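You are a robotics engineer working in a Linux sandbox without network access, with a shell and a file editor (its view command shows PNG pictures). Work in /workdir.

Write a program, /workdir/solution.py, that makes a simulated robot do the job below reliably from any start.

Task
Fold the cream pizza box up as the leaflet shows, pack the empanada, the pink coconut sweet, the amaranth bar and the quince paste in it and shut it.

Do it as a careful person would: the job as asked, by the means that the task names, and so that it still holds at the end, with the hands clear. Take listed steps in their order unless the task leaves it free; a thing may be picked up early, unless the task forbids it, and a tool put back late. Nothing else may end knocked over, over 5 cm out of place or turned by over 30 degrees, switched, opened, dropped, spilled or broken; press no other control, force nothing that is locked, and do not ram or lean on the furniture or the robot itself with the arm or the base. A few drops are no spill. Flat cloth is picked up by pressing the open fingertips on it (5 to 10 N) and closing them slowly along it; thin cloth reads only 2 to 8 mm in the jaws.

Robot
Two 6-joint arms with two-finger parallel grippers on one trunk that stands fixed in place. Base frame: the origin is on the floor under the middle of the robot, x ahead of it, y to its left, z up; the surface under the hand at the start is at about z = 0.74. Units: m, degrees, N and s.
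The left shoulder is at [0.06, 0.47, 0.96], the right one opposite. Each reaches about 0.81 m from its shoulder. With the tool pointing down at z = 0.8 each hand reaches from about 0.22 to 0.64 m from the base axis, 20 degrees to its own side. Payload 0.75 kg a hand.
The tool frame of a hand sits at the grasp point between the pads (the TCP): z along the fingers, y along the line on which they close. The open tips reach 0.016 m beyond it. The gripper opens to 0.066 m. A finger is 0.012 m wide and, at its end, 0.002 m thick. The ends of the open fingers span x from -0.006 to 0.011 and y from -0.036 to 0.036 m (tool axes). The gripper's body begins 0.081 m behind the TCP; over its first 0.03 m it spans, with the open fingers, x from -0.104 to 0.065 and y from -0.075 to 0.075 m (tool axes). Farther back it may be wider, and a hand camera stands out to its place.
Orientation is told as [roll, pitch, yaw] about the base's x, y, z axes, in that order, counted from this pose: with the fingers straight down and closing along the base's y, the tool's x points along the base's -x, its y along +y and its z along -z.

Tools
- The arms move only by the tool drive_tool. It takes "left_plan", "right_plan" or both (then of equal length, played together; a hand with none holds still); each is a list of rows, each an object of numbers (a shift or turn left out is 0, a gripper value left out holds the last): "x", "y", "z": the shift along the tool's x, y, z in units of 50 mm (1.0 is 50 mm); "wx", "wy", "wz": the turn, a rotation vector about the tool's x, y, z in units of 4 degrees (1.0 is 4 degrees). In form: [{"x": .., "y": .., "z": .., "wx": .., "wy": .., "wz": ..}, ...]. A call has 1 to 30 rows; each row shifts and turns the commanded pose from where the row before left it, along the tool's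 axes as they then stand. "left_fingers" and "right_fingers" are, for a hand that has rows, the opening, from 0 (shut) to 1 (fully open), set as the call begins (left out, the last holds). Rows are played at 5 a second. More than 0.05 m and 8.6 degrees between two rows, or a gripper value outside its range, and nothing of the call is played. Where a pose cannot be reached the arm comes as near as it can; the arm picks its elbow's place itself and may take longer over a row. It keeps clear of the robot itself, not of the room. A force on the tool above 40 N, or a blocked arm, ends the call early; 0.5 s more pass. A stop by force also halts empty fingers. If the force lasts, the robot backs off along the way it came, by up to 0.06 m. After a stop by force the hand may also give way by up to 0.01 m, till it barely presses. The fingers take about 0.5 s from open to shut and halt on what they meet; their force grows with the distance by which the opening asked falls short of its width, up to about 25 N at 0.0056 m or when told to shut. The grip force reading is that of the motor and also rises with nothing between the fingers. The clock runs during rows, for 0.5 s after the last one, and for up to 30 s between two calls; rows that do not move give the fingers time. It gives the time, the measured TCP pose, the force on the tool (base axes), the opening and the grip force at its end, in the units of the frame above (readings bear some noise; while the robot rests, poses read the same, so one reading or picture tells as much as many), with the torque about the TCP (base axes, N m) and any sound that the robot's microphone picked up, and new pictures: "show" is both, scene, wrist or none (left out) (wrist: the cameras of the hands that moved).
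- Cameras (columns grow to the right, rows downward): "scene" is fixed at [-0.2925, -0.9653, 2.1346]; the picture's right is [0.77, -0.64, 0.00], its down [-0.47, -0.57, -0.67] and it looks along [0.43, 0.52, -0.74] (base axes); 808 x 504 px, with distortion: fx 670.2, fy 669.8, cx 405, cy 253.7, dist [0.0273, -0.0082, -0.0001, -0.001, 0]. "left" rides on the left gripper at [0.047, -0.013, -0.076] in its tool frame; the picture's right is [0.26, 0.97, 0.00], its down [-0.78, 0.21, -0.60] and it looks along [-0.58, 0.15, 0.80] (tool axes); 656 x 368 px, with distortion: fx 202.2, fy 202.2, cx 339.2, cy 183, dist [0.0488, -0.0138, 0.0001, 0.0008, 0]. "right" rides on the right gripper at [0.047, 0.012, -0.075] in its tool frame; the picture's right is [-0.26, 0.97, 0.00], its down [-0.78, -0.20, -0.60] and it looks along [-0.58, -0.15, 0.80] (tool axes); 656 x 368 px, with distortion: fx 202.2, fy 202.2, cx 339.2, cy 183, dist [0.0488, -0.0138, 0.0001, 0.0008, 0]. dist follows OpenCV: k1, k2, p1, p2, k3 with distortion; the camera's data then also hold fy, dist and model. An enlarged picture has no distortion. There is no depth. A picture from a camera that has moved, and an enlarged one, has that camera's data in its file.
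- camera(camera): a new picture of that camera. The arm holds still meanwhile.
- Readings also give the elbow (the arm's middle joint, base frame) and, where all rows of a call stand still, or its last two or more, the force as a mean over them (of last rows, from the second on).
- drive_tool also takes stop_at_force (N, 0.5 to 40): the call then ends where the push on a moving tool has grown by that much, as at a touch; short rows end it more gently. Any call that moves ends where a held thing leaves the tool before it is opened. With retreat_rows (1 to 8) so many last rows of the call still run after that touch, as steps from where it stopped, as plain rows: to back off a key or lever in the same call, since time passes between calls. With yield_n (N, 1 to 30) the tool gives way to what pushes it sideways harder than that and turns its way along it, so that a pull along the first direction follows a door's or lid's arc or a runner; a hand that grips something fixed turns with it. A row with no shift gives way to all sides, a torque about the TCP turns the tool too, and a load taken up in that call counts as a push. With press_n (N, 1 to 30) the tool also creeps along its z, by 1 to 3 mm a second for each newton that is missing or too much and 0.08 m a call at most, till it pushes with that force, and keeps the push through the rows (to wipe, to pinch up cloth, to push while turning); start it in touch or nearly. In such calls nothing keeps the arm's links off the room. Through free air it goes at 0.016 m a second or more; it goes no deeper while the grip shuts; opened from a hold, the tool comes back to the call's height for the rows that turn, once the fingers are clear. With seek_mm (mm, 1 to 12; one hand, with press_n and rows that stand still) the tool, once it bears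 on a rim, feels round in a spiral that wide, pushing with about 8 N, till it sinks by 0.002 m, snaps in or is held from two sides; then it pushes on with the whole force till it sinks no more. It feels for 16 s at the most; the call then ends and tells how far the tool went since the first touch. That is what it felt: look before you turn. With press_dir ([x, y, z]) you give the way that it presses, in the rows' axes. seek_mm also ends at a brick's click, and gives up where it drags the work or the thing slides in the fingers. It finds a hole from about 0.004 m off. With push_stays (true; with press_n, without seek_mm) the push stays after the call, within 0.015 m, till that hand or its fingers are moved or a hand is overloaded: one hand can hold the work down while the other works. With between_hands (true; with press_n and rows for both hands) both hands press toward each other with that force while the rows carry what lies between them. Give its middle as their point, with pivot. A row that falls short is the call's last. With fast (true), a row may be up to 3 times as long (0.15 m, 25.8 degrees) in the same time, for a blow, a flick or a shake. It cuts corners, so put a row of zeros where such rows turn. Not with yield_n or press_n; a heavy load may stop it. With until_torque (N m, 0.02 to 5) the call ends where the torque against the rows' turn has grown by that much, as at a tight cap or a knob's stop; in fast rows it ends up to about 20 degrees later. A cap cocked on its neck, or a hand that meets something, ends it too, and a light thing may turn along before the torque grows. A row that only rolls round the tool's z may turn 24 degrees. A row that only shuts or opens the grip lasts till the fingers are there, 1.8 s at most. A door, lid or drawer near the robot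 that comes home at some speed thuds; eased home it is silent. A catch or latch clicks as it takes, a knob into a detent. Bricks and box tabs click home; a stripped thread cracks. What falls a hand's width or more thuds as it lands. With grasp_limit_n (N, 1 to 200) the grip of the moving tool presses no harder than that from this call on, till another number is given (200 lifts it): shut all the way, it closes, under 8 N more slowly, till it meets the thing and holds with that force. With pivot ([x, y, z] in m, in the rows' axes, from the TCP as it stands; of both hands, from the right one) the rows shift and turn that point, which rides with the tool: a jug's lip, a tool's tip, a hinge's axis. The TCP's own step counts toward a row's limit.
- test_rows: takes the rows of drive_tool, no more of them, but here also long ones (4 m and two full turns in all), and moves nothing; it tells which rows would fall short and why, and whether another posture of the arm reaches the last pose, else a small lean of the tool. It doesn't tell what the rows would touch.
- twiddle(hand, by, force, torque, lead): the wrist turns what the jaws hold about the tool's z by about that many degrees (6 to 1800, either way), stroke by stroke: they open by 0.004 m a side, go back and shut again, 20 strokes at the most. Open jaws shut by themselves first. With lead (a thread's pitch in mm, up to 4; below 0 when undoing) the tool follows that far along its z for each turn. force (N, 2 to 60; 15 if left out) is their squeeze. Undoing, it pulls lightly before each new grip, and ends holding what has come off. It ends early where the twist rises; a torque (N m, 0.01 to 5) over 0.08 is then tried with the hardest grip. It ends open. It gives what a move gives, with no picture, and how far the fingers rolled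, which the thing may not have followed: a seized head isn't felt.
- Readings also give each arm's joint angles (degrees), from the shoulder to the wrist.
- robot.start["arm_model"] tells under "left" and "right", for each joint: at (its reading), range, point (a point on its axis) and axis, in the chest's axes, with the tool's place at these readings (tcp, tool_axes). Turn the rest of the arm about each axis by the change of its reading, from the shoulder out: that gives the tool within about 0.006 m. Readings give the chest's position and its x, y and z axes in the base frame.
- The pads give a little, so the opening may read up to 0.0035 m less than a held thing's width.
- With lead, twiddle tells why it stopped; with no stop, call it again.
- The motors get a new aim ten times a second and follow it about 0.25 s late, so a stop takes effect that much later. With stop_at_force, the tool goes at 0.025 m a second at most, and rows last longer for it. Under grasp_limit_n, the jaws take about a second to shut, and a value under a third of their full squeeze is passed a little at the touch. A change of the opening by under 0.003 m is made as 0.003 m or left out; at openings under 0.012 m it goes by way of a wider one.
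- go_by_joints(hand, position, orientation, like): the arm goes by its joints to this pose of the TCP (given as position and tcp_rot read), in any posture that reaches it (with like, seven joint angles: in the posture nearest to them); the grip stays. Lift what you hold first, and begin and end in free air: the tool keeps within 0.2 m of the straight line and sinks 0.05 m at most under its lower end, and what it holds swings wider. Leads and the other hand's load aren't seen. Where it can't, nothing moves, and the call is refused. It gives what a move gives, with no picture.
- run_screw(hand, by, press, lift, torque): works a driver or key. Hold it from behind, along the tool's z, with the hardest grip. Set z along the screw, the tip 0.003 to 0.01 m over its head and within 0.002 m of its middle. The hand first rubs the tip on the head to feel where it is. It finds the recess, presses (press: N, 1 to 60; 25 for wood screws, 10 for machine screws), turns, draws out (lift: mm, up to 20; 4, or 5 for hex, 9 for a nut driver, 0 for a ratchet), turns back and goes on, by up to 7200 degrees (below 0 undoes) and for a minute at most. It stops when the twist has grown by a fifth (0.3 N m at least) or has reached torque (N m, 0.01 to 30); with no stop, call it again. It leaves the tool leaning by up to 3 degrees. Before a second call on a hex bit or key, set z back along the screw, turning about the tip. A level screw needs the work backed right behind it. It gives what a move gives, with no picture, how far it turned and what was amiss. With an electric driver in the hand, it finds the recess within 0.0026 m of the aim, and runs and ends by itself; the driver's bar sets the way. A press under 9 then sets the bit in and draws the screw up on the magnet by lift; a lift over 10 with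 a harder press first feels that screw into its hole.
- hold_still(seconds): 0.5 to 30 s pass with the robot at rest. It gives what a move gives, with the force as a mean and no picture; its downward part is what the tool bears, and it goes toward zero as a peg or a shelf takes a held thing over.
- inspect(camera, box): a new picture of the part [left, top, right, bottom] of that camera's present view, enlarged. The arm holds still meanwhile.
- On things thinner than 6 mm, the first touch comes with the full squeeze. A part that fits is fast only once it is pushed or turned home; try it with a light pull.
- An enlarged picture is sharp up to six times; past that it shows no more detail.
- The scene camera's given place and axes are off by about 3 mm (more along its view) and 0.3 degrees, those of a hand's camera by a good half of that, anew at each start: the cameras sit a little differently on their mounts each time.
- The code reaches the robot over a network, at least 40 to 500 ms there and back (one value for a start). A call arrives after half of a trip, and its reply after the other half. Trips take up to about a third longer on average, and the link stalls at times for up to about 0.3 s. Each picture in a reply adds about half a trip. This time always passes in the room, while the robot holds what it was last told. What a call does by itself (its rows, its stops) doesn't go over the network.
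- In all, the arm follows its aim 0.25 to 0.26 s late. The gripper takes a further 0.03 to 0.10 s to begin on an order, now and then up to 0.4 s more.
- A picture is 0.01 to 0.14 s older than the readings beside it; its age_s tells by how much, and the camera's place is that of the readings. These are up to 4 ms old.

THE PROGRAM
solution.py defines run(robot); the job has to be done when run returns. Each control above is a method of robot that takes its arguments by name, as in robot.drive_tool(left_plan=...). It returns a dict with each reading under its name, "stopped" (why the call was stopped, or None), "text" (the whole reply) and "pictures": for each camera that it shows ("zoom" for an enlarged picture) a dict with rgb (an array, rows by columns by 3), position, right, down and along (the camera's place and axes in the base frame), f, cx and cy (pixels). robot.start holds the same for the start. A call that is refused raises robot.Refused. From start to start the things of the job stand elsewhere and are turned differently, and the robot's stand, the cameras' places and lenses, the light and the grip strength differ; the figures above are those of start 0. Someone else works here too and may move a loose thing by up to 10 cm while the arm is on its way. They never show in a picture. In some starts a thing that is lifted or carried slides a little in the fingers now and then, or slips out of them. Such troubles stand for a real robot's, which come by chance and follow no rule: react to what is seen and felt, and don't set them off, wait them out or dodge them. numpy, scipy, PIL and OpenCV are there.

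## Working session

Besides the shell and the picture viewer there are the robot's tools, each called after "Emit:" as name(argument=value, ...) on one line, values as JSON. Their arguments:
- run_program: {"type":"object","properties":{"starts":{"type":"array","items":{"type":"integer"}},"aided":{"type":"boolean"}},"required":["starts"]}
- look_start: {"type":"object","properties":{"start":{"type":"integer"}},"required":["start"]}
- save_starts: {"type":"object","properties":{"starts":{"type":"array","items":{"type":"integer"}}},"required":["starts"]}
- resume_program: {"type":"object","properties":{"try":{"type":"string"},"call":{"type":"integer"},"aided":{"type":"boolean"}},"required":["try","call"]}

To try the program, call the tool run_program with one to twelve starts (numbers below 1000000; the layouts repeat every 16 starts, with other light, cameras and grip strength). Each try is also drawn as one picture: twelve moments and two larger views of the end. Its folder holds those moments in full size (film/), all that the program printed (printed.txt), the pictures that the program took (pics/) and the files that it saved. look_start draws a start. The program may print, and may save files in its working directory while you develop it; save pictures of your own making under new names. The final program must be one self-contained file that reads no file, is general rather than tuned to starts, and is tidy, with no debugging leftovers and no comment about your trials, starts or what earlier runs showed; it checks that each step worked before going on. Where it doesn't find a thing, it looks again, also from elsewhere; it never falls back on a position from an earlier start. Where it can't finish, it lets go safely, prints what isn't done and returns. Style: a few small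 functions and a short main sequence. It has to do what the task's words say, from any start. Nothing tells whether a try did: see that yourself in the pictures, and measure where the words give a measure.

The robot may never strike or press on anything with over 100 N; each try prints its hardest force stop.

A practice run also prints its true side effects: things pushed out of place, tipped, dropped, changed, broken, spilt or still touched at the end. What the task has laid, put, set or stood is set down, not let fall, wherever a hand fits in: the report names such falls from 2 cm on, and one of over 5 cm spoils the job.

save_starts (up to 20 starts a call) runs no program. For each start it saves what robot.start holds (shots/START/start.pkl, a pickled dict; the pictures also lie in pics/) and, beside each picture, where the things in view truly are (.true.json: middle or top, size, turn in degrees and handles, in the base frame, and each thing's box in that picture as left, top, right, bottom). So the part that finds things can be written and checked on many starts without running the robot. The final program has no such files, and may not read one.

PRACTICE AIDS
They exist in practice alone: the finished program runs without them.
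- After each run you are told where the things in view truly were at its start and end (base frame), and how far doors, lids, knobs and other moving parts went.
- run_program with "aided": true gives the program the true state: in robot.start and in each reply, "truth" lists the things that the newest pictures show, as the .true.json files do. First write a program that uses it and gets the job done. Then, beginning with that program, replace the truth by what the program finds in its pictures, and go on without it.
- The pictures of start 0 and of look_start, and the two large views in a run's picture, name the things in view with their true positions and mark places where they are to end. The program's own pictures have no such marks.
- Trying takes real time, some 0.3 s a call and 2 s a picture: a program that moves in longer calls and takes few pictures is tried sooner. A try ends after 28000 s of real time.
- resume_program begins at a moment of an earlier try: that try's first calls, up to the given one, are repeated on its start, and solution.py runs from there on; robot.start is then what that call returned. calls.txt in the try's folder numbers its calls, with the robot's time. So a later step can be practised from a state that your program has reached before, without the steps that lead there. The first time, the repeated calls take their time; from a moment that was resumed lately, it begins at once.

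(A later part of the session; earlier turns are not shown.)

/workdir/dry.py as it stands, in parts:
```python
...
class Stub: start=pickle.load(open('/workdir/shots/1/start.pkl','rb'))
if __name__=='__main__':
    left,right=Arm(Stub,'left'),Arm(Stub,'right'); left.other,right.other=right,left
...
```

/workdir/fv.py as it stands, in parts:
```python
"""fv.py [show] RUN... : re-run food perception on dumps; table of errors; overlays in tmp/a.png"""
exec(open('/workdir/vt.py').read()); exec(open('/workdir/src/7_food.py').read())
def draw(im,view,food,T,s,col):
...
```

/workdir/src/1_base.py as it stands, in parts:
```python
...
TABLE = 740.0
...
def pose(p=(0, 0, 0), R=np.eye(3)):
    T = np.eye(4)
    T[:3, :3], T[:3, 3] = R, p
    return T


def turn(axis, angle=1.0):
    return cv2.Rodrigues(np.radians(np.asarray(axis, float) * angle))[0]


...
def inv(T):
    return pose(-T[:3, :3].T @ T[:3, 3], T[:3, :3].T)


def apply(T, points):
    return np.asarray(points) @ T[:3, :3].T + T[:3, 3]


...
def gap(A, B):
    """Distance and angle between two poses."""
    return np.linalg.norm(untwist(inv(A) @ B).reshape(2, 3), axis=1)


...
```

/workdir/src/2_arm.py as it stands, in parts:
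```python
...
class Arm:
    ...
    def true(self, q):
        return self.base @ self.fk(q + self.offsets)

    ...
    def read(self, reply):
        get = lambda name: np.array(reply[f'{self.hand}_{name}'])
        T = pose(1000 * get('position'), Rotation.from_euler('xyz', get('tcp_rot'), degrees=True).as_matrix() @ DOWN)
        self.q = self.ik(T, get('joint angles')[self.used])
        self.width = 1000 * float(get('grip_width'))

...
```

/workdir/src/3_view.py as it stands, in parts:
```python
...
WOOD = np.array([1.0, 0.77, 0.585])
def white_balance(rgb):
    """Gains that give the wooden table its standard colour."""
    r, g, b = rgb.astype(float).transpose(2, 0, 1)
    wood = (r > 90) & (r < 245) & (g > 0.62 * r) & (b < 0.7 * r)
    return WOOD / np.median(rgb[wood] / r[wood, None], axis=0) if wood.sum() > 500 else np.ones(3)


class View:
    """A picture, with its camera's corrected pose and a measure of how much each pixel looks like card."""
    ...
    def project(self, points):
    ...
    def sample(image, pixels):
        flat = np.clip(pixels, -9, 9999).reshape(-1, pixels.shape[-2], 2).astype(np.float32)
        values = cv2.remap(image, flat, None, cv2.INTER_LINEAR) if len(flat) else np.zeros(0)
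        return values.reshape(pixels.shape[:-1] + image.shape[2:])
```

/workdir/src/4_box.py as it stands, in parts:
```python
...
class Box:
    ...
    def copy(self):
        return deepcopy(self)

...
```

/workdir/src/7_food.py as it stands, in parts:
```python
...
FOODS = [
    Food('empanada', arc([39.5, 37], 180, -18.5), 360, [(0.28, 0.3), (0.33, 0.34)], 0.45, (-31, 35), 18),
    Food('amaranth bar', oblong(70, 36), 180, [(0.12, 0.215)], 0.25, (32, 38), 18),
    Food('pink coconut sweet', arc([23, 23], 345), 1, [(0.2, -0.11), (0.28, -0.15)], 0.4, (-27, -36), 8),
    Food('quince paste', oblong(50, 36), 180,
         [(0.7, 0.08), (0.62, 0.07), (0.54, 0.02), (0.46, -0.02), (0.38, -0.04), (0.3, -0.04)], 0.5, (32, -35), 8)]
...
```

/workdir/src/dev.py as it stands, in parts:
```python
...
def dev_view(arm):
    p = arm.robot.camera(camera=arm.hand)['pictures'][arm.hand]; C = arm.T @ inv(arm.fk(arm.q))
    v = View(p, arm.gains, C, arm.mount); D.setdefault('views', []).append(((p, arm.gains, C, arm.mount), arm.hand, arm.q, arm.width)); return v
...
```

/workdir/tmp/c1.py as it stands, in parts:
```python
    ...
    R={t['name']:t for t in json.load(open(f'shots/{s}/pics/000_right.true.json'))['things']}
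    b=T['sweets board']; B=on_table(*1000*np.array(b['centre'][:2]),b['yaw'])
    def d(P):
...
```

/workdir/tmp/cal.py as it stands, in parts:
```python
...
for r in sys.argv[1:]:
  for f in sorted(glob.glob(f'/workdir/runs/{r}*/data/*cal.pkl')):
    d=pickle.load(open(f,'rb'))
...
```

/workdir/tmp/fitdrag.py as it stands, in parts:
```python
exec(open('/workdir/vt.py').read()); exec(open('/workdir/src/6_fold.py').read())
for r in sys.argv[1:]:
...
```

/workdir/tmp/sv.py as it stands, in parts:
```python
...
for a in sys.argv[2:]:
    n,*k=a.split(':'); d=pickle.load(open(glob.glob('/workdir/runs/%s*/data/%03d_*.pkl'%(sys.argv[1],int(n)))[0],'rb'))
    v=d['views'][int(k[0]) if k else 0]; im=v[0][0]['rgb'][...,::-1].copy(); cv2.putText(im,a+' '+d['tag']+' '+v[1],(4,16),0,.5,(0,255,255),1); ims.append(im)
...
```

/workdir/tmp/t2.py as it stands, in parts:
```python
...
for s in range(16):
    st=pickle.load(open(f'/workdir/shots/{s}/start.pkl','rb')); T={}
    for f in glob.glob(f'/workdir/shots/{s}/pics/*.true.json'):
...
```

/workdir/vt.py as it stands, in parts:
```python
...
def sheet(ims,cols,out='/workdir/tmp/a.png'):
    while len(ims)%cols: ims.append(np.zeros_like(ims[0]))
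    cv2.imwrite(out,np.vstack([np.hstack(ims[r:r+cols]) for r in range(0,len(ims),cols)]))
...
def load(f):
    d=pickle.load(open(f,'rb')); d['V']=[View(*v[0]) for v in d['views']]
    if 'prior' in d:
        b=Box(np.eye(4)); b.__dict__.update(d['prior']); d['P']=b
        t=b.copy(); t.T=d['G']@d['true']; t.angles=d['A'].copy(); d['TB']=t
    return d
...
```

```bash
cd /workdir && cat vt.py && cat > tmp/sv2.py <<'EOF'
"""sv2.py RUN:n[:view] ... raw views from several runs"""
exec(open('/workdir/vt.py').read())
ims=[]
for a in sys.argv[1:]:
    r,n,*k=a.split(':'); d=pickle.load(open(glob.glob('/workdir/runs/%s*/data/%03d_*.pkl'%(r,int(n)))[0],'rb'))
    v=d['views'][int(k[0]) if k else 0]; im=v[0][0]['rgb'][...,::-1].copy(); cv2.putText(im,a+' '+d['tag']+' '+v[1]+' %s'%v[0][1].round(2),(4,16),0,.5,(0,255,255),1); ims.append(im)
sheet(ims,2)
EOF
python3 tmp/sv2.py 067_start24:116 067_start24:118 067_start20:132 067_start20:135 067_start20:110 067_start20:116
```

```text
"""Offline helpers for the tracker."""
import pickle,sys,time,glob,json
for f in sorted(glob.glob('/workdir/src/[1-5]_*.py')): exec(compile(open(f).read(),f,'exec'))
np.set_printoptions(precision=1,suppress=True,linewidth=200)
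def tname(n): return 'cream pizza box '+{'flap':'lid flap','left wing':'left lid wing','right wing':'right lid wing'}.get(n,n)
SH=dict(zip(NAMES,'- FW WT IW BW LID LF SL FL BL WL SR FR BR WR'.split()))
def overlay(view,box,s=2):
    im=cv2.resize(view.rgb.clip(0,255).astype(np.uint8)[...,::-1],None,fx=s,fy=s,interpolation=cv2.INTER_CUBIC).copy()
    m=cv2.resize(view.clear,None,fx=s,fy=s)<0.5; im[m]=im[m]//2+np.array([50,0,0],np.uint8)
    panel,mid,half,across,kind=box.outline(view.T[:3,3])
    ok=apply(inv(view.T),mid)[:,2]>25
    for a,b,k in zip(view.project(mid-0.4*half)[ok],view.project(mid+0.4*half)[ok],kind[ok]):
        if np.abs(a).max()<2000: cv2.line(im,tuple(np.round(((a+.5)*s-.5)*16).astype(int)),tuple(np.round(((b+.5)*s-.5)*16).astype(int)),{1:(0,255,0),0:(0,0,255),-1:(255,255,0)}[k],1,cv2.LINE_AA,4)
    return im
def sheet(ims,cols,out='/workdir/tmp/a.png'):
    while len(ims)%cols: ims.append(np.zeros_like(ims[0]))
    cv2.imwrite(out,np.vstack([np.hstack(ims[r:r+cols]) for r in range(0,len(ims),cols)]))
class FakeArm:
    def __init__(s,v,o=None): s.v=v; s.other=o; s.calibrated=v is not None
    def view(s): return s.v
def load(f):
    d=pickle.load(open(f,'rb')); d['V']=[View(*v[0]) for v in d['views']]
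    if 'prior' in d:
        b=Box(np.eye(4)); b.__dict__.update(d['prior']); d['P']=b
        t=b.copy(); t.T=d['G']@d['true']; t.angles=d['A'].copy(); d['TB']=t
    return d
def relook(d,box=None):
    b=(box or d['P']).copy(); a=FakeArm(d['V'][0],FakeArm(d["V"][1] if len(d["V"])>1 else None)); ok=look(a,b,*d['args'][0],**d['args'][1]); return ok,b
```

View /workdir/tmp/a.png

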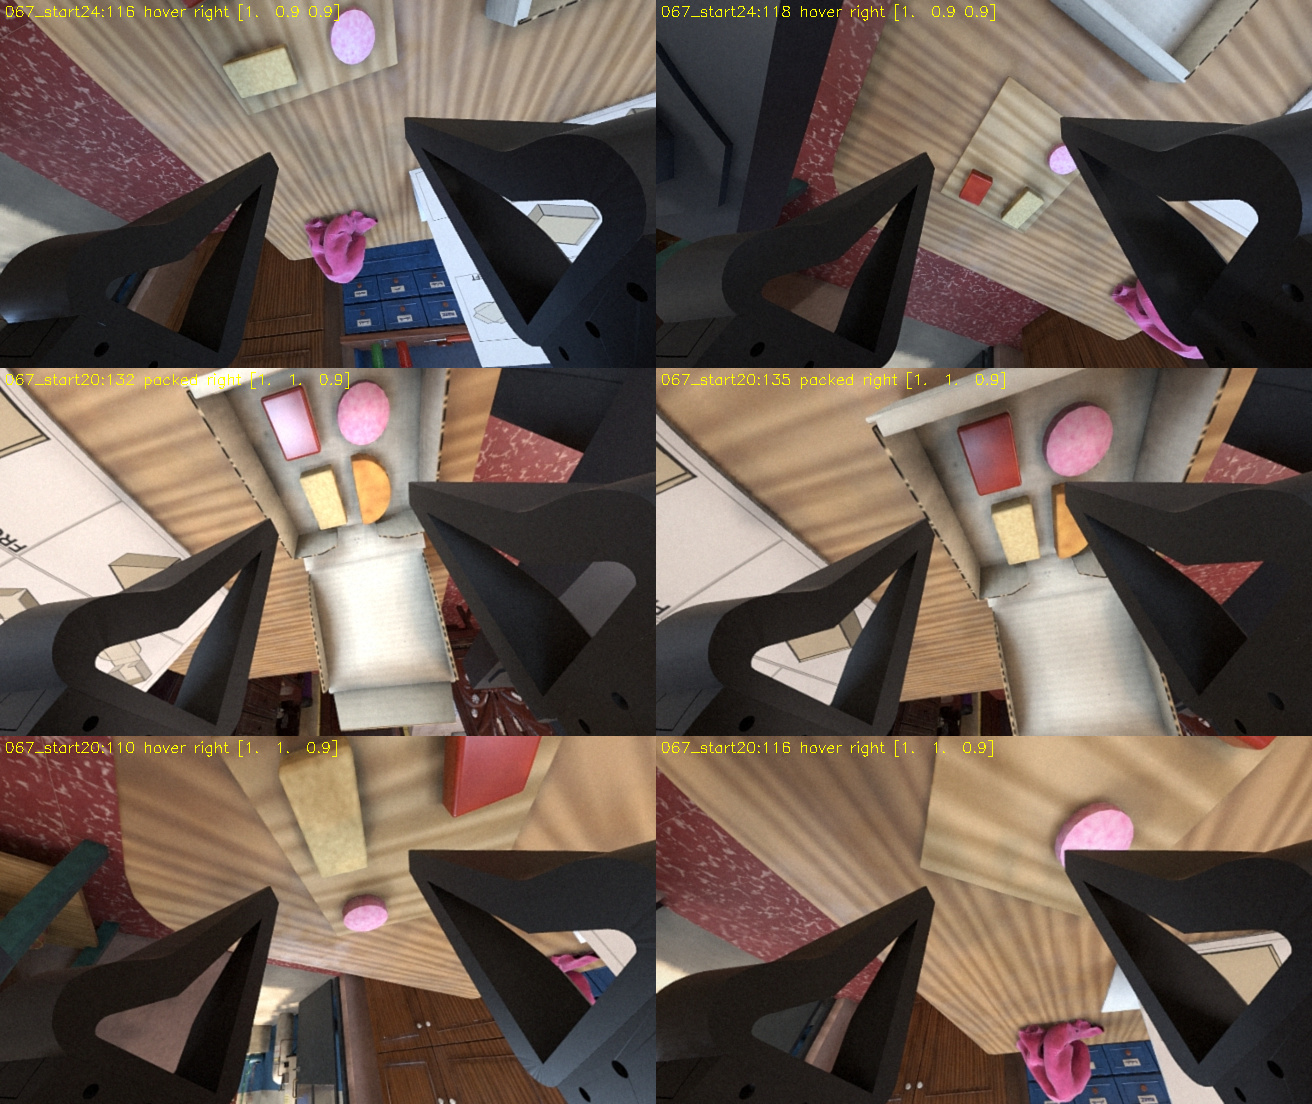

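```bash
cd /workdir && ls shots | tr '\n' ' '; ls shots/0 shots/0/pics; ls runs/*/data/*food.pkl | cut -d/ -f2 | uniq -c | tr '\n' ' '; python3 - <<'EOF'
import json,glob
f=glob.glob('/workdir/shots/0/pics/*right.true.json')[0]
d=json.load(open(f)); print(type(d)); 
for t in (d if isinstance(d,list) else d.get('things',d)):
    if 'empanada' in str(t)[:200]: print(t)
EOF
```

```text
0 1 10 11 12 13 14 15 2 3 4 5 6 7 8 9 shots/0:
pics
start.pkl

shots/0/pics:
000_left.json
000_left.png
000_left.true.json
000_right.json
000_right.png
000_right.true.json
000_scene.json
000_scene.png
000_scene.true.json
     12 057_start1      20 058_start5      43 059_start10      31 059_start11      32 061_start9      32 063_start15      32 067_start16      72 067_start20      66 067_start24      33 067_start26      32 067_start29 <class 'dict'>
{'name': 'empanada', 'centre': [0.49, -0.38, 0.759], 'size': [0.079, 0.037, 0.02], 'yaw': -95.0, 'tilt': 0, 'foot_top_z': [0.749, 0.769], 'box': [362, 157, 407, 180]}
```

Emit:
save_starts(starts=[100,101,102,103,104,105,106,107,108,109,110,111,112,113,114,115,116,117,118,119])

```text
shots/100: start.pkl, pics/000_scene.true.json, pics/000_right.true.json, pics/000_left.true.json
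shots/101: start.pkl, pics/000_scene.true.json, pics/000_right.true.json, pics/000_left.true.json
shots/102: start.pkl, pics/000_scene.true.json, pics/000_right.true.json, pics/000_left.true.json
shots/103: start.pkl, pics/000_scene.true.json, pics/000_right.true.json, pics/000_left.true.json
shots/104: start.pkl, pics/000_scene.true.json, pics/000_right.true.json, pics/000_left.true.json
shots/105: start.pkl, pics/000_scene.true.json, pics/000_right.true.json, pics/000_left.true.json
shots/106: start.pkl, pics/000_scene.true.json, pics/000_right.true.json, pics/000_left.true.json
shots/107: start.pkl, pics/000_scene.true.json, pics/000_right.true.json, pics/000_left.true.json
shots/108: start.pkl, pics/000_scene.true.json, pics/000_right.true.json, pics/000_left.true.json
shots/109: start.pkl, pics/000_scene.true.json, pics/000_right.true.json, pics/000_left.true.json
shots/110: start.pkl, pics/000_scene.true.json, pics/000_right.true.json, pics/000_left.true.json
shots/111: start.pkl, pics/000_scene.true.json, pics/000_right.true.json, pics/000_left.true.json
shots/112: start.pkl, pics/000_scene.true.json, pics/000_right.true.json, pics/000_left.true.json
shots/113: start.pkl, pics/000_scene.true.json, pics/000_right.true.json, pics/000_left.true.json
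shots/114: start.pkl, pics/000_scene.true.json, pics/000_right.true.json, pics/000_left.true.json
shots/115: start.pkl, pics/000_scene.true.json, pics/000_right.true.json, pics/000_left.true.json
shots/116: start.pkl, pics/000_scene.true.json, pics/000_right.true.json, pics/000_left.true.json
shots/117: start.pkl, pics/000_scene.true.json, pics/000_right.true.json, pics/000_left.true.json
shots/118: start.pkl, pics/000_scene.true.json, pics/000_right.true.json, pics/000_left.true.json
shots/119: start.pkl, pics/000_scene.true.json, pics/000_right.true.json, pics/000_left.true.json
```

Emit:
save_starts(starts=[120,121,122,123,124,125,126,127,128,129,130,131,132,133,134,135,136,137,138,139])

```text
shots/120: start.pkl, pics/000_scene.true.json, pics/000_right.true.json, pics/000_left.true.json
shots/121: start.pkl, pics/000_scene.true.json, pics/000_right.true.json, pics/000_left.true.json
shots/122: start.pkl, pics/000_scene.true.json, pics/000_right.true.json, pics/000_left.true.json
shots/123: start.pkl, pics/000_scene.true.json, pics/000_right.true.json, pics/000_left.true.json
shots/124: start.pkl, pics/000_scene.true.json, pics/000_right.true.json, pics/000_left.true.json
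shots/125: start.pkl, pics/000_scene.true.json, pics/000_right.true.json, pics/000_left.true.json
shots/126: start.pkl, pics/000_scene.true.json, pics/000_right.true.json, pics/000_left.true.json
shots/127: start.pkl, pics/000_scene.true.json, pics/000_right.true.json, pics/000_left.true.json
shots/128: start.pkl, pics/000_scene.true.json, pics/000_right.true.json, pics/000_left.true.json
shots/129: start.pkl, pics/000_scene.true.json, pics/000_right.true.json, pics/000_left.true.json
shots/130: start.pkl, pics/000_scene.true.json, pics/000_right.true.json, pics/000_left.true.json
shots/131: start.pkl, pics/000_scene.true.json, pics/000_right.true.json, pics/000_left.true.json
shots/132: start.pkl, pics/000_scene.true.json, pics/000_right.true.json, pics/000_left.true.json
shots/133: start.pkl, pics/000_scene.true.json, pics/000_right.true.json, pics/000_left.true.json
shots/134: start.pkl, pics/000_scene.true.json, pics/000_right.true.json, pics/000_left.true.json
shots/135: start.pkl, pics/000_scene.true.json, pics/000_right.true.json, pics/000_left.true.json
shots/136: start.pkl, pics/000_scene.true.json, pics/000_right.true.json, pics/000_left.true.json
shots/137: start.pkl, pics/000_scene.true.json, pics/000_right.true.json, pics/000_left.true.json
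shots/138: start.pkl, pics/000_scene.true.json, pics/000_right.true.json, pics/000_left.true.json
shots/139: start.pkl, pics/000_scene.true.json, pics/000_right.true.json, pics/000_left.true.json
```

```bash
cd /workdir && cat > tmp/fd.py <<'EOF'
"""dataset of food views: (tag, picture, gains, C, mount, {food: pose})"""
exec(open('/workdir/vt.py').read()); exec(open('/workdir/src/7_food.py').read())
import os
def truth_pose(t,G=np.eye(4)): return G@pose([1000*t['centre'][0],1000*t['centre'][1],1000*t['foot_top_z'][0]],turn(Z,t['yaw']))
def starts():
    for s in sorted(os.listdir('/workdir/shots'),key=int):
        st=pickle.load(open(f'/workdir/shots/{s}/start.pkl','rb')); p=st['pictures']['right']
        d=json.load(open(f'/workdir/shots/{s}/pics/000_right.true.json')); T={t['name']:t for t in d['things']}
        yield s,p,white_balance(p['rgb']),T
if __name__=='__main__':
    ims=[]
    for s,p,g,T in starts():
        if 'sweets board' not in T: continue
        b=T['sweets board']['box']; c=np.array([(b[0]+b[2])//2,(b[1]+b[3])//2]); x,y=np.clip(c-[82,60],0,[656-164,368-120])
        im=(p['rgb']*g).clip(0,255).astype(np.uint8)[y:y+120,x:x+164,::-1].copy(); cv2.putText(im,s,(2,10),0,.35,(0,255,255)); ims.append(im)
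    print(len(ims)); sheet(ims[:56],8)
EOF
python3 tmp/fd.py
```

```text
53
```

View /workdir/tmp/a.png

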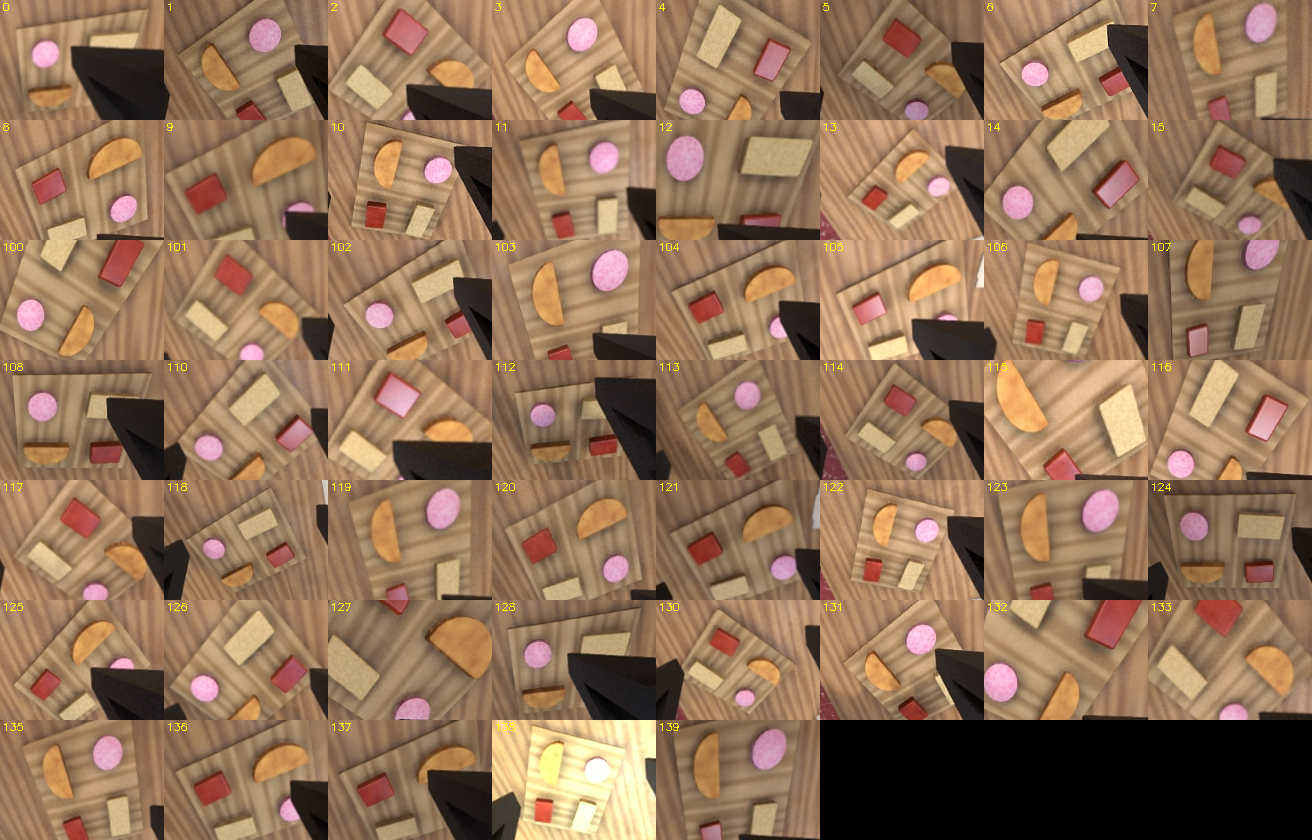

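```bash
cd /workdir && cat > tmp/wb.py <<'EOF'
exec(open('/workdir/tmp/fd.py').read().split("if __name__")[0])
np.set_printoptions(precision=2)
def patch(v,T,top,z,s=.7):
    g=np.stack(np.meshgrid(np.linspace(-45,45,31),np.linspace(-45,45,31)),-1).reshape(-1,2)
    ins=np.array([cv2.pointPolygonTest((top*s).astype(np.float32),(float(a),float(b)),False)>0 for a,b in g])
    P=apply(T,np.c_[g[ins],np.full(ins.sum(),z)]); px=v.project(P)[None]
    ok=(v.sample(v.clear,px)[0]>.99)&(apply(inv(v.T),P)[:,2]>25)
    return np.median(v.sample(v.rgb,px)[0][ok],0) if ok.mean()>.6 else None
tint=lambda c: '   -   ' if c is None else '%3d,%3d,%3d'%(c[0],100*(c[0]-c[1])/c[0],100*(c[1]-c[2])/c[0])
for r in sys.argv[1:]:
    print(r); last=None
    for f in sorted(glob.glob(f'/workdir/runs/{r}/data/*food.pkl'))[:44]:
        d=pickle.load(open(f,'rb')); v=View(*d['views'][-1][0])
        if last is not None and gap(last,v.T)[0]<1: continue
        last=v.T; g=white_balance(d['views'][-1][0][0]['rgb'])/d['views'][-1][0][1]
        print(f[-12:-9],d['tag'][:4],g,' | '.join(tint(patch(v,truth_pose(d['truth'][x.name],d['G']),x.top,20)) for x in FOODS))
EOF
python3 tmp/wb.py 067_start20 067_start24 | head -48
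```

```text
067_start20
089 pack [1.   1.   1.01]    -    |    -    |    -    |    -   
094 pack [1.   0.99 1.  ]    -    |    -    |    -    |    -   
099 pack [1.   1.01 1.04]    -    |    -    |    -    |    -   
103 hove [1. 1. 1.] 214, 28, 29 | 232, 14, 22 | 244, 26,-14 | 211, 29, -5
104 hove [1.   1.   1.02] 220, 29, 28 |    -    | 216, 30,-11 |    -   
107 put [1.   1.08 1.11] 161, 28, 29 |    -    |    -    |    -   
108 pack [1.   1.03 1.05] 224, 29, 29 |    -    |    -    |    -   
109 hove [1.   1.   0.99]    -    | 236, 14, 22 | 246, 26,-13 | 210, 33, -5
110 hove [1.   1.   1.03]    -    | 199, 14, 21 | 246, 25,-11 | 174, 55,  2
113 put [1.   0.99 1.  ] 187, 33, 30 | 150, 12, 24 |    -    |    -   
114 pack [1.   0.99 1.01] 215, 32, 30 | 239, 13, 22 |    -    |    -   
115 hove [1.   0.99 0.99]    -    | 238, 14, 23 | 247, 26,-14 | 217, 28, -6
116 hove [1.   1.   1.01]    -    |    -    |    -    |    -   
117 hove [1.   0.99 0.99]    -    |    -    | 254, 19,-11 |    -   
118 hove [1.   0.99 1.  ]    -    |    -    | 252, 26,-13 |    -   
121 put [1.   1.01 1.03] 233, 30, -9 | 249, 13, 22 | 204, 29,-13 |    -   
122 pack [1.   1.01 1.04] 221, 30, 29 | 227, 13, 22 | 222, 30,-12 |    -   
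123 hove [1.   0.99 0.99]    -    | 234, 13, 23 |    -    | 211, 30, -5
124 hove [1.   1.   1.03]    -    |    -    |    -    | 162, 65,  8
127 put [1.   0.99 0.99]    -    | 164, 61,  9 | 242, 35, -7 | 126, 62,  9
128 pack [1.   0.99 1.  ]    -    | 250, 14, 22 | 234, 34, -8 | 170, 54,  2
130 pack [1.   1.   1.01] 254, 28, 30 | 254,  9, 23 | 253, 28,-11 | 248, 14, -8
135 pack [1.   0.99 1.  ]    -    | 239, 14, 22 | 224, 34, -8 | 156, 47,  0
138 pack [1.   1.01 1.04] 223, 30, 29 | 228, 13, 22 |    -    | 218, 16, -9
141 pack [1.   1.   1.01] 236, 30, 29 | 244, 13, 22 | 240, 33,-10 | 226, 16, -9
146 pack [1.   0.99 1.  ]    -    | 233, 14, 22 | 218, 34, -8 | 149, 47,  0
148 pack [1.   1.01 1.04] 218, 29, 29 | 223, 13, 22 |    -    | 210, 16, -8
149 hove [1.   0.99 0.99]    -    | 244, 13, 23 |    -    | 169, 62,  7
067_start24
095 pack [1.   0.97 1.01]    -    |    -    |    -    |    -   
100 pack [1.   0.96 1.  ]    -    |    -    |    -    |    -   
105 pack [1.   0.97 1.04]    -    |    -    |    -    |    -   
109 hove [1.   1.   1.04] 207, 22, 28 | 198,  2, 19 | 228, 16,-13 | 162, 61,  8
110 hove [1.   0.97 1.05] 198, 21, 28 |    -    | 242, 17, -9 |    -   
113 put [1.   0.99 1.06] 147, 21, 28 |    -    |    -    |    -   
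114 pack [1.   0.99 1.05] 194, 23, 29 |    -    |    -    |    -   
115 hove [1.   1.06 0.99]    -    | 197,  2, 19 | 228, 16,-13 | 162, 61,  8
116 hove [1.   1.15 0.99]    -    | 196,  6, 20 | 221, 15,-14 |    -   
117 hove [1.   0.94 1.04] 204, 22, 30 |    -    |    -    |    -   
118 hove [1.   0.99 1.  ]    -    | 193,  2, 19 | 227, 15,-12 | 159, 61,  7
119 hove [1.   0.96 1.06] 201, 22, 29 |    -    |    -    |    -   
120 hove [1.   1.08 1.  ]    -    | 209,  2, 18 | 243, 17, -8 | 172, 61,  8
121 hove [1.   1.1  0.99]    -    | 185,  6, 20 | 209, 15,-15 |    -   
122 hove [1.   0.94 1.04] 209, 23, 29 |    -    |    -    |    -   
123 hove [1.   0.99 1.  ]    -    | 188,  2, 19 |    -    | 155, 61,  7
124 hove [1.   0.96 1.07] 205, 22, 29 |    -    |    -    |    -   
127 pack [1.   0.98 1.02] 222, 22, 29 |    -    |    -    |    -   
```

```bash
cd /workdir && cat > tmp/wb2.py <<'EOF'
exec(open('/workdir/tmp/wb.py').read().split("for r in sys.argv")[0])
def regions(p,C,mount):
    v=View(p,np.ones(3),C,mount); g=np.stack(np.meshgrid(np.arange(290,590,4.),np.arange(-140,400,4.),[TABLE]),-1).reshape(-1,3)
    px=v.project(g)[None]; c=v.sample(v.rgb,px)[0]; ok=(v.sample(v.clear,px)[0]>.99)&(apply(inv(v.T),g)[:,2]>25)&(c.max(1)<245)&(c[:,0]>50)
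    return c[ok]
def split(c):
    k=c[:,2]/c[:,0]; t=np.median(k)
    for _ in range(8): t=(np.median(k[k<t])+np.median(k[k>=t]))/2
    return np.median(c[k<t]/c[k<t,:1],0),np.median(c[k>=t]/c[k>=t,:1],0),(k<t).mean(),np.median(c[k>=t,0])
if __name__=='__main__':
  for r in sorted(glob.glob('/workdir/runs/0[56]*')):
    fs=sorted(glob.glob(r+'/data/*cal.pkl'))
    if len(fs)<2: continue
    d=pickle.load(open(fs[-1],'rb')); c=np.vstack([regions(v[0][0],v[0][2],v[0][3]) for v in d['views']]); w,k,share,br=split(c); g0=d['views'][0][0][1]
    out=[]
    F={x.name:[] for x in FOODS}
    for f in sorted(glob.glob(r+'/data/*food.pkl')):
        e=pickle.load(open(f,'rb'))
        if e['tag']!='hover': continue
        p,_,C,m=e['views'][-1][0]; v=View(p,np.ones(3),C,m)
        for x in FOODS[:3]:
            if x.name in e['truth']:
                T=truth_pose(e['truth'][x.name],e['G'])
                if T[2,3]>747 and T[2,3]<752 and T[1,3]<-180:
                    q=patch(v,T,x.top,20)
                    if q is not None and q.max()<240: F[x.name].append(q/q[0])
    t2=lambda c:'%3d,%3d'%(100*(c[0]-c[1])/c[0],100*(c[1]-c[2])/c[0])
    s=' '.join(' '.join(t2(np.median(F[x.name],0)*g) if F[x.name] else '   -   ' for x in FOODS[:3])+' |' for g in (WOOD/w,np.array([1,.97,.92])/k)) if F['empanada'] else ''
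    print(r[14:],'wood',w[1:],'card/wood',(k/w*WOOD)[1:],'%.2f %d'%(share,br),'old/new',(g0*w/WOOD)[1:],s)
EOF
python3 tmp/wb2.py
```

```text
056_start1 wood [0.78 0.6 ] card/wood [0.95 0.9 ] 0.34 200 old/new [1.02 1.02] 
058_start11 wood [0.82 0.68] card/wood [0.95 0.89] 0.54 210 old/new [1.03 1.05] 
058_start5 wood [0.75 0.56] card/wood [0.96 0.93] 0.27 170 old/new [1.01 1.01]  28, 29  12, 21  24,-17 |  27, 30  11, 22  23,-16 |
059_start10 wood [0.77 0.6 ] card/wood [0.95 0.89] 0.36 217 old/new [1.01 1.03]  29, 30  13, 23  27,-13 |  27, 31  11, 23  26,-14 |
059_start11 wood [0.78 0.62] card/wood [0.94 0.88] 0.33 219 old/new [1.03 1.08]  29, 30    -       -    |  27, 30    -       -    |
059_start13 wood [0.83 0.65] card/wood [0.95 0.92] 0.44 220 old/new [1.   0.98] 
059_start2 wood [0.82 0.66] card/wood [0.96 0.92] 0.37 210 old/new [1.   0.99] 
061_start0 wood [0.79 0.61] card/wood [0.94 0.9 ] 0.28 215 old/new [1.   0.99] 
061_start13 wood [0.83 0.65] card/wood [0.95 0.92] 0.49 227 old/new [1.   0.98] 
061_start2 wood [0.82 0.66] card/wood [0.95 0.92] 0.35 210 old/new [1.   0.99] 
061_start3 wood [0.75 0.57] card/wood [0.95 0.91] 0.39 232 old/new [1.   0.97] 
061_start6 wood [0.8  0.66] card/wood [0.94 0.88] 0.42 228 old/new [1.02 1.01] 
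061_start7 wood [0.82 0.62] card/wood [0.95 0.91] 0.31 209 old/new [1.   0.99] 
061_start8 wood [0.68 0.49] card/wood [0.96 0.92] 0.39 232 old/new [0.99 0.97] 
061_start9 wood [0.78 0.61] card/wood [0.95 0.91] 0.29 194 old/new [0.99 0.98]  29, 28  10, 19  26,-17 |  27, 29   8, 20  25,-17 |
063_start0 wood [0.79 0.61] card/wood [0.94 0.9 ] 0.28 213 old/new [1.   0.99] 
063_start11 wood [0.78 0.62] card/wood [0.94 0.88] 0.31 220 old/new [1.03 1.08] 
063_start12 wood [0.76 0.56] card/wood [0.96 0.92] 0.29 199 old/new [1.   0.98] 
063_start14 wood [0.78 0.58] card/wood [0.95 0.92] 0.33 192 old/new [1.   0.97] 
063_start15 wood [0.84 0.65] card/wood [0.95 0.91] 0.28 195 old/new [1.01 1.  ]  28, 28  12, 21  28,-15 |  27, 29  10, 22  26,-15 |
063_start3 wood [0.75 0.57] card/wood [0.95 0.9 ] 0.45 232 old/new [1.   0.97] 
063_start6 wood [0.8  0.66] card/wood [0.94 0.88] 0.43 229 old/new [1.02 1.01] 
063_start7 wood [0.82 0.62] card/wood [0.95 0.91] 0.31 209 old/new [1.   0.99] 
067_start16 wood [0.79 0.64] card/wood [0.94 0.88] 0.43 223 old/new [1.02 1.05]  28, 28  12, 22    -    |  25, 28   9, 22    -    |
067_start18 wood [0.74 0.54] card/wood [0.96 0.93] 0.33 228 old/new [1.   0.99] 
067_start20 wood [0.8 0.6] card/wood [0.94 0.9 ] 0.34 230 old/new [0.99 0.96]  28, 28  13, 21  29,-13 |  26, 29  10, 22  27,-13 |
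067_start23 wood [0.81 0.63] card/wood [0.94 0.9 ] 0.49 236 old/new [1.01 1.02] 
067_start24 wood [0.89 0.77] card/wood [0.93 0.86] 0.50 199 old/new [1.1  1.15]  29, 28  11, 20  24,-11 |  25, 28   7, 20  20,-13 |
067_start26 wood [0.78 0.59] card/wood [0.95 0.9 ] 0.34 210 old/new [1.   0.99]  28, 29  12, 21  29,-15 |  26, 30  10, 21  28,-15 |
067_start27 wood [0.76 0.55] card/wood [0.95 0.92] 0.31 213 old/new [1.01 1.  ] 
067_start29 wood [0.8 0.6] card/wood [0.95 0.92] 0.39 218 old/new [0.99 0.97]  28, 28  11, 19  27,-18 |  27, 30   9, 20  26,-17 |
```

```bash
cd /workdir && wc -l src/*.py
```

```text
  101 src/1_base.py
  186 src/2_arm.py
   46 src/3_view.py
  257 src/4_box.py
  121 src/5_look.py
  408 src/6_fold.py
  163 src/7_food.py
  163 src/8_main.py
  156 src/dev.py
   22 src/x_drag.py
   27 src/x_hold.py
 1650 total
```

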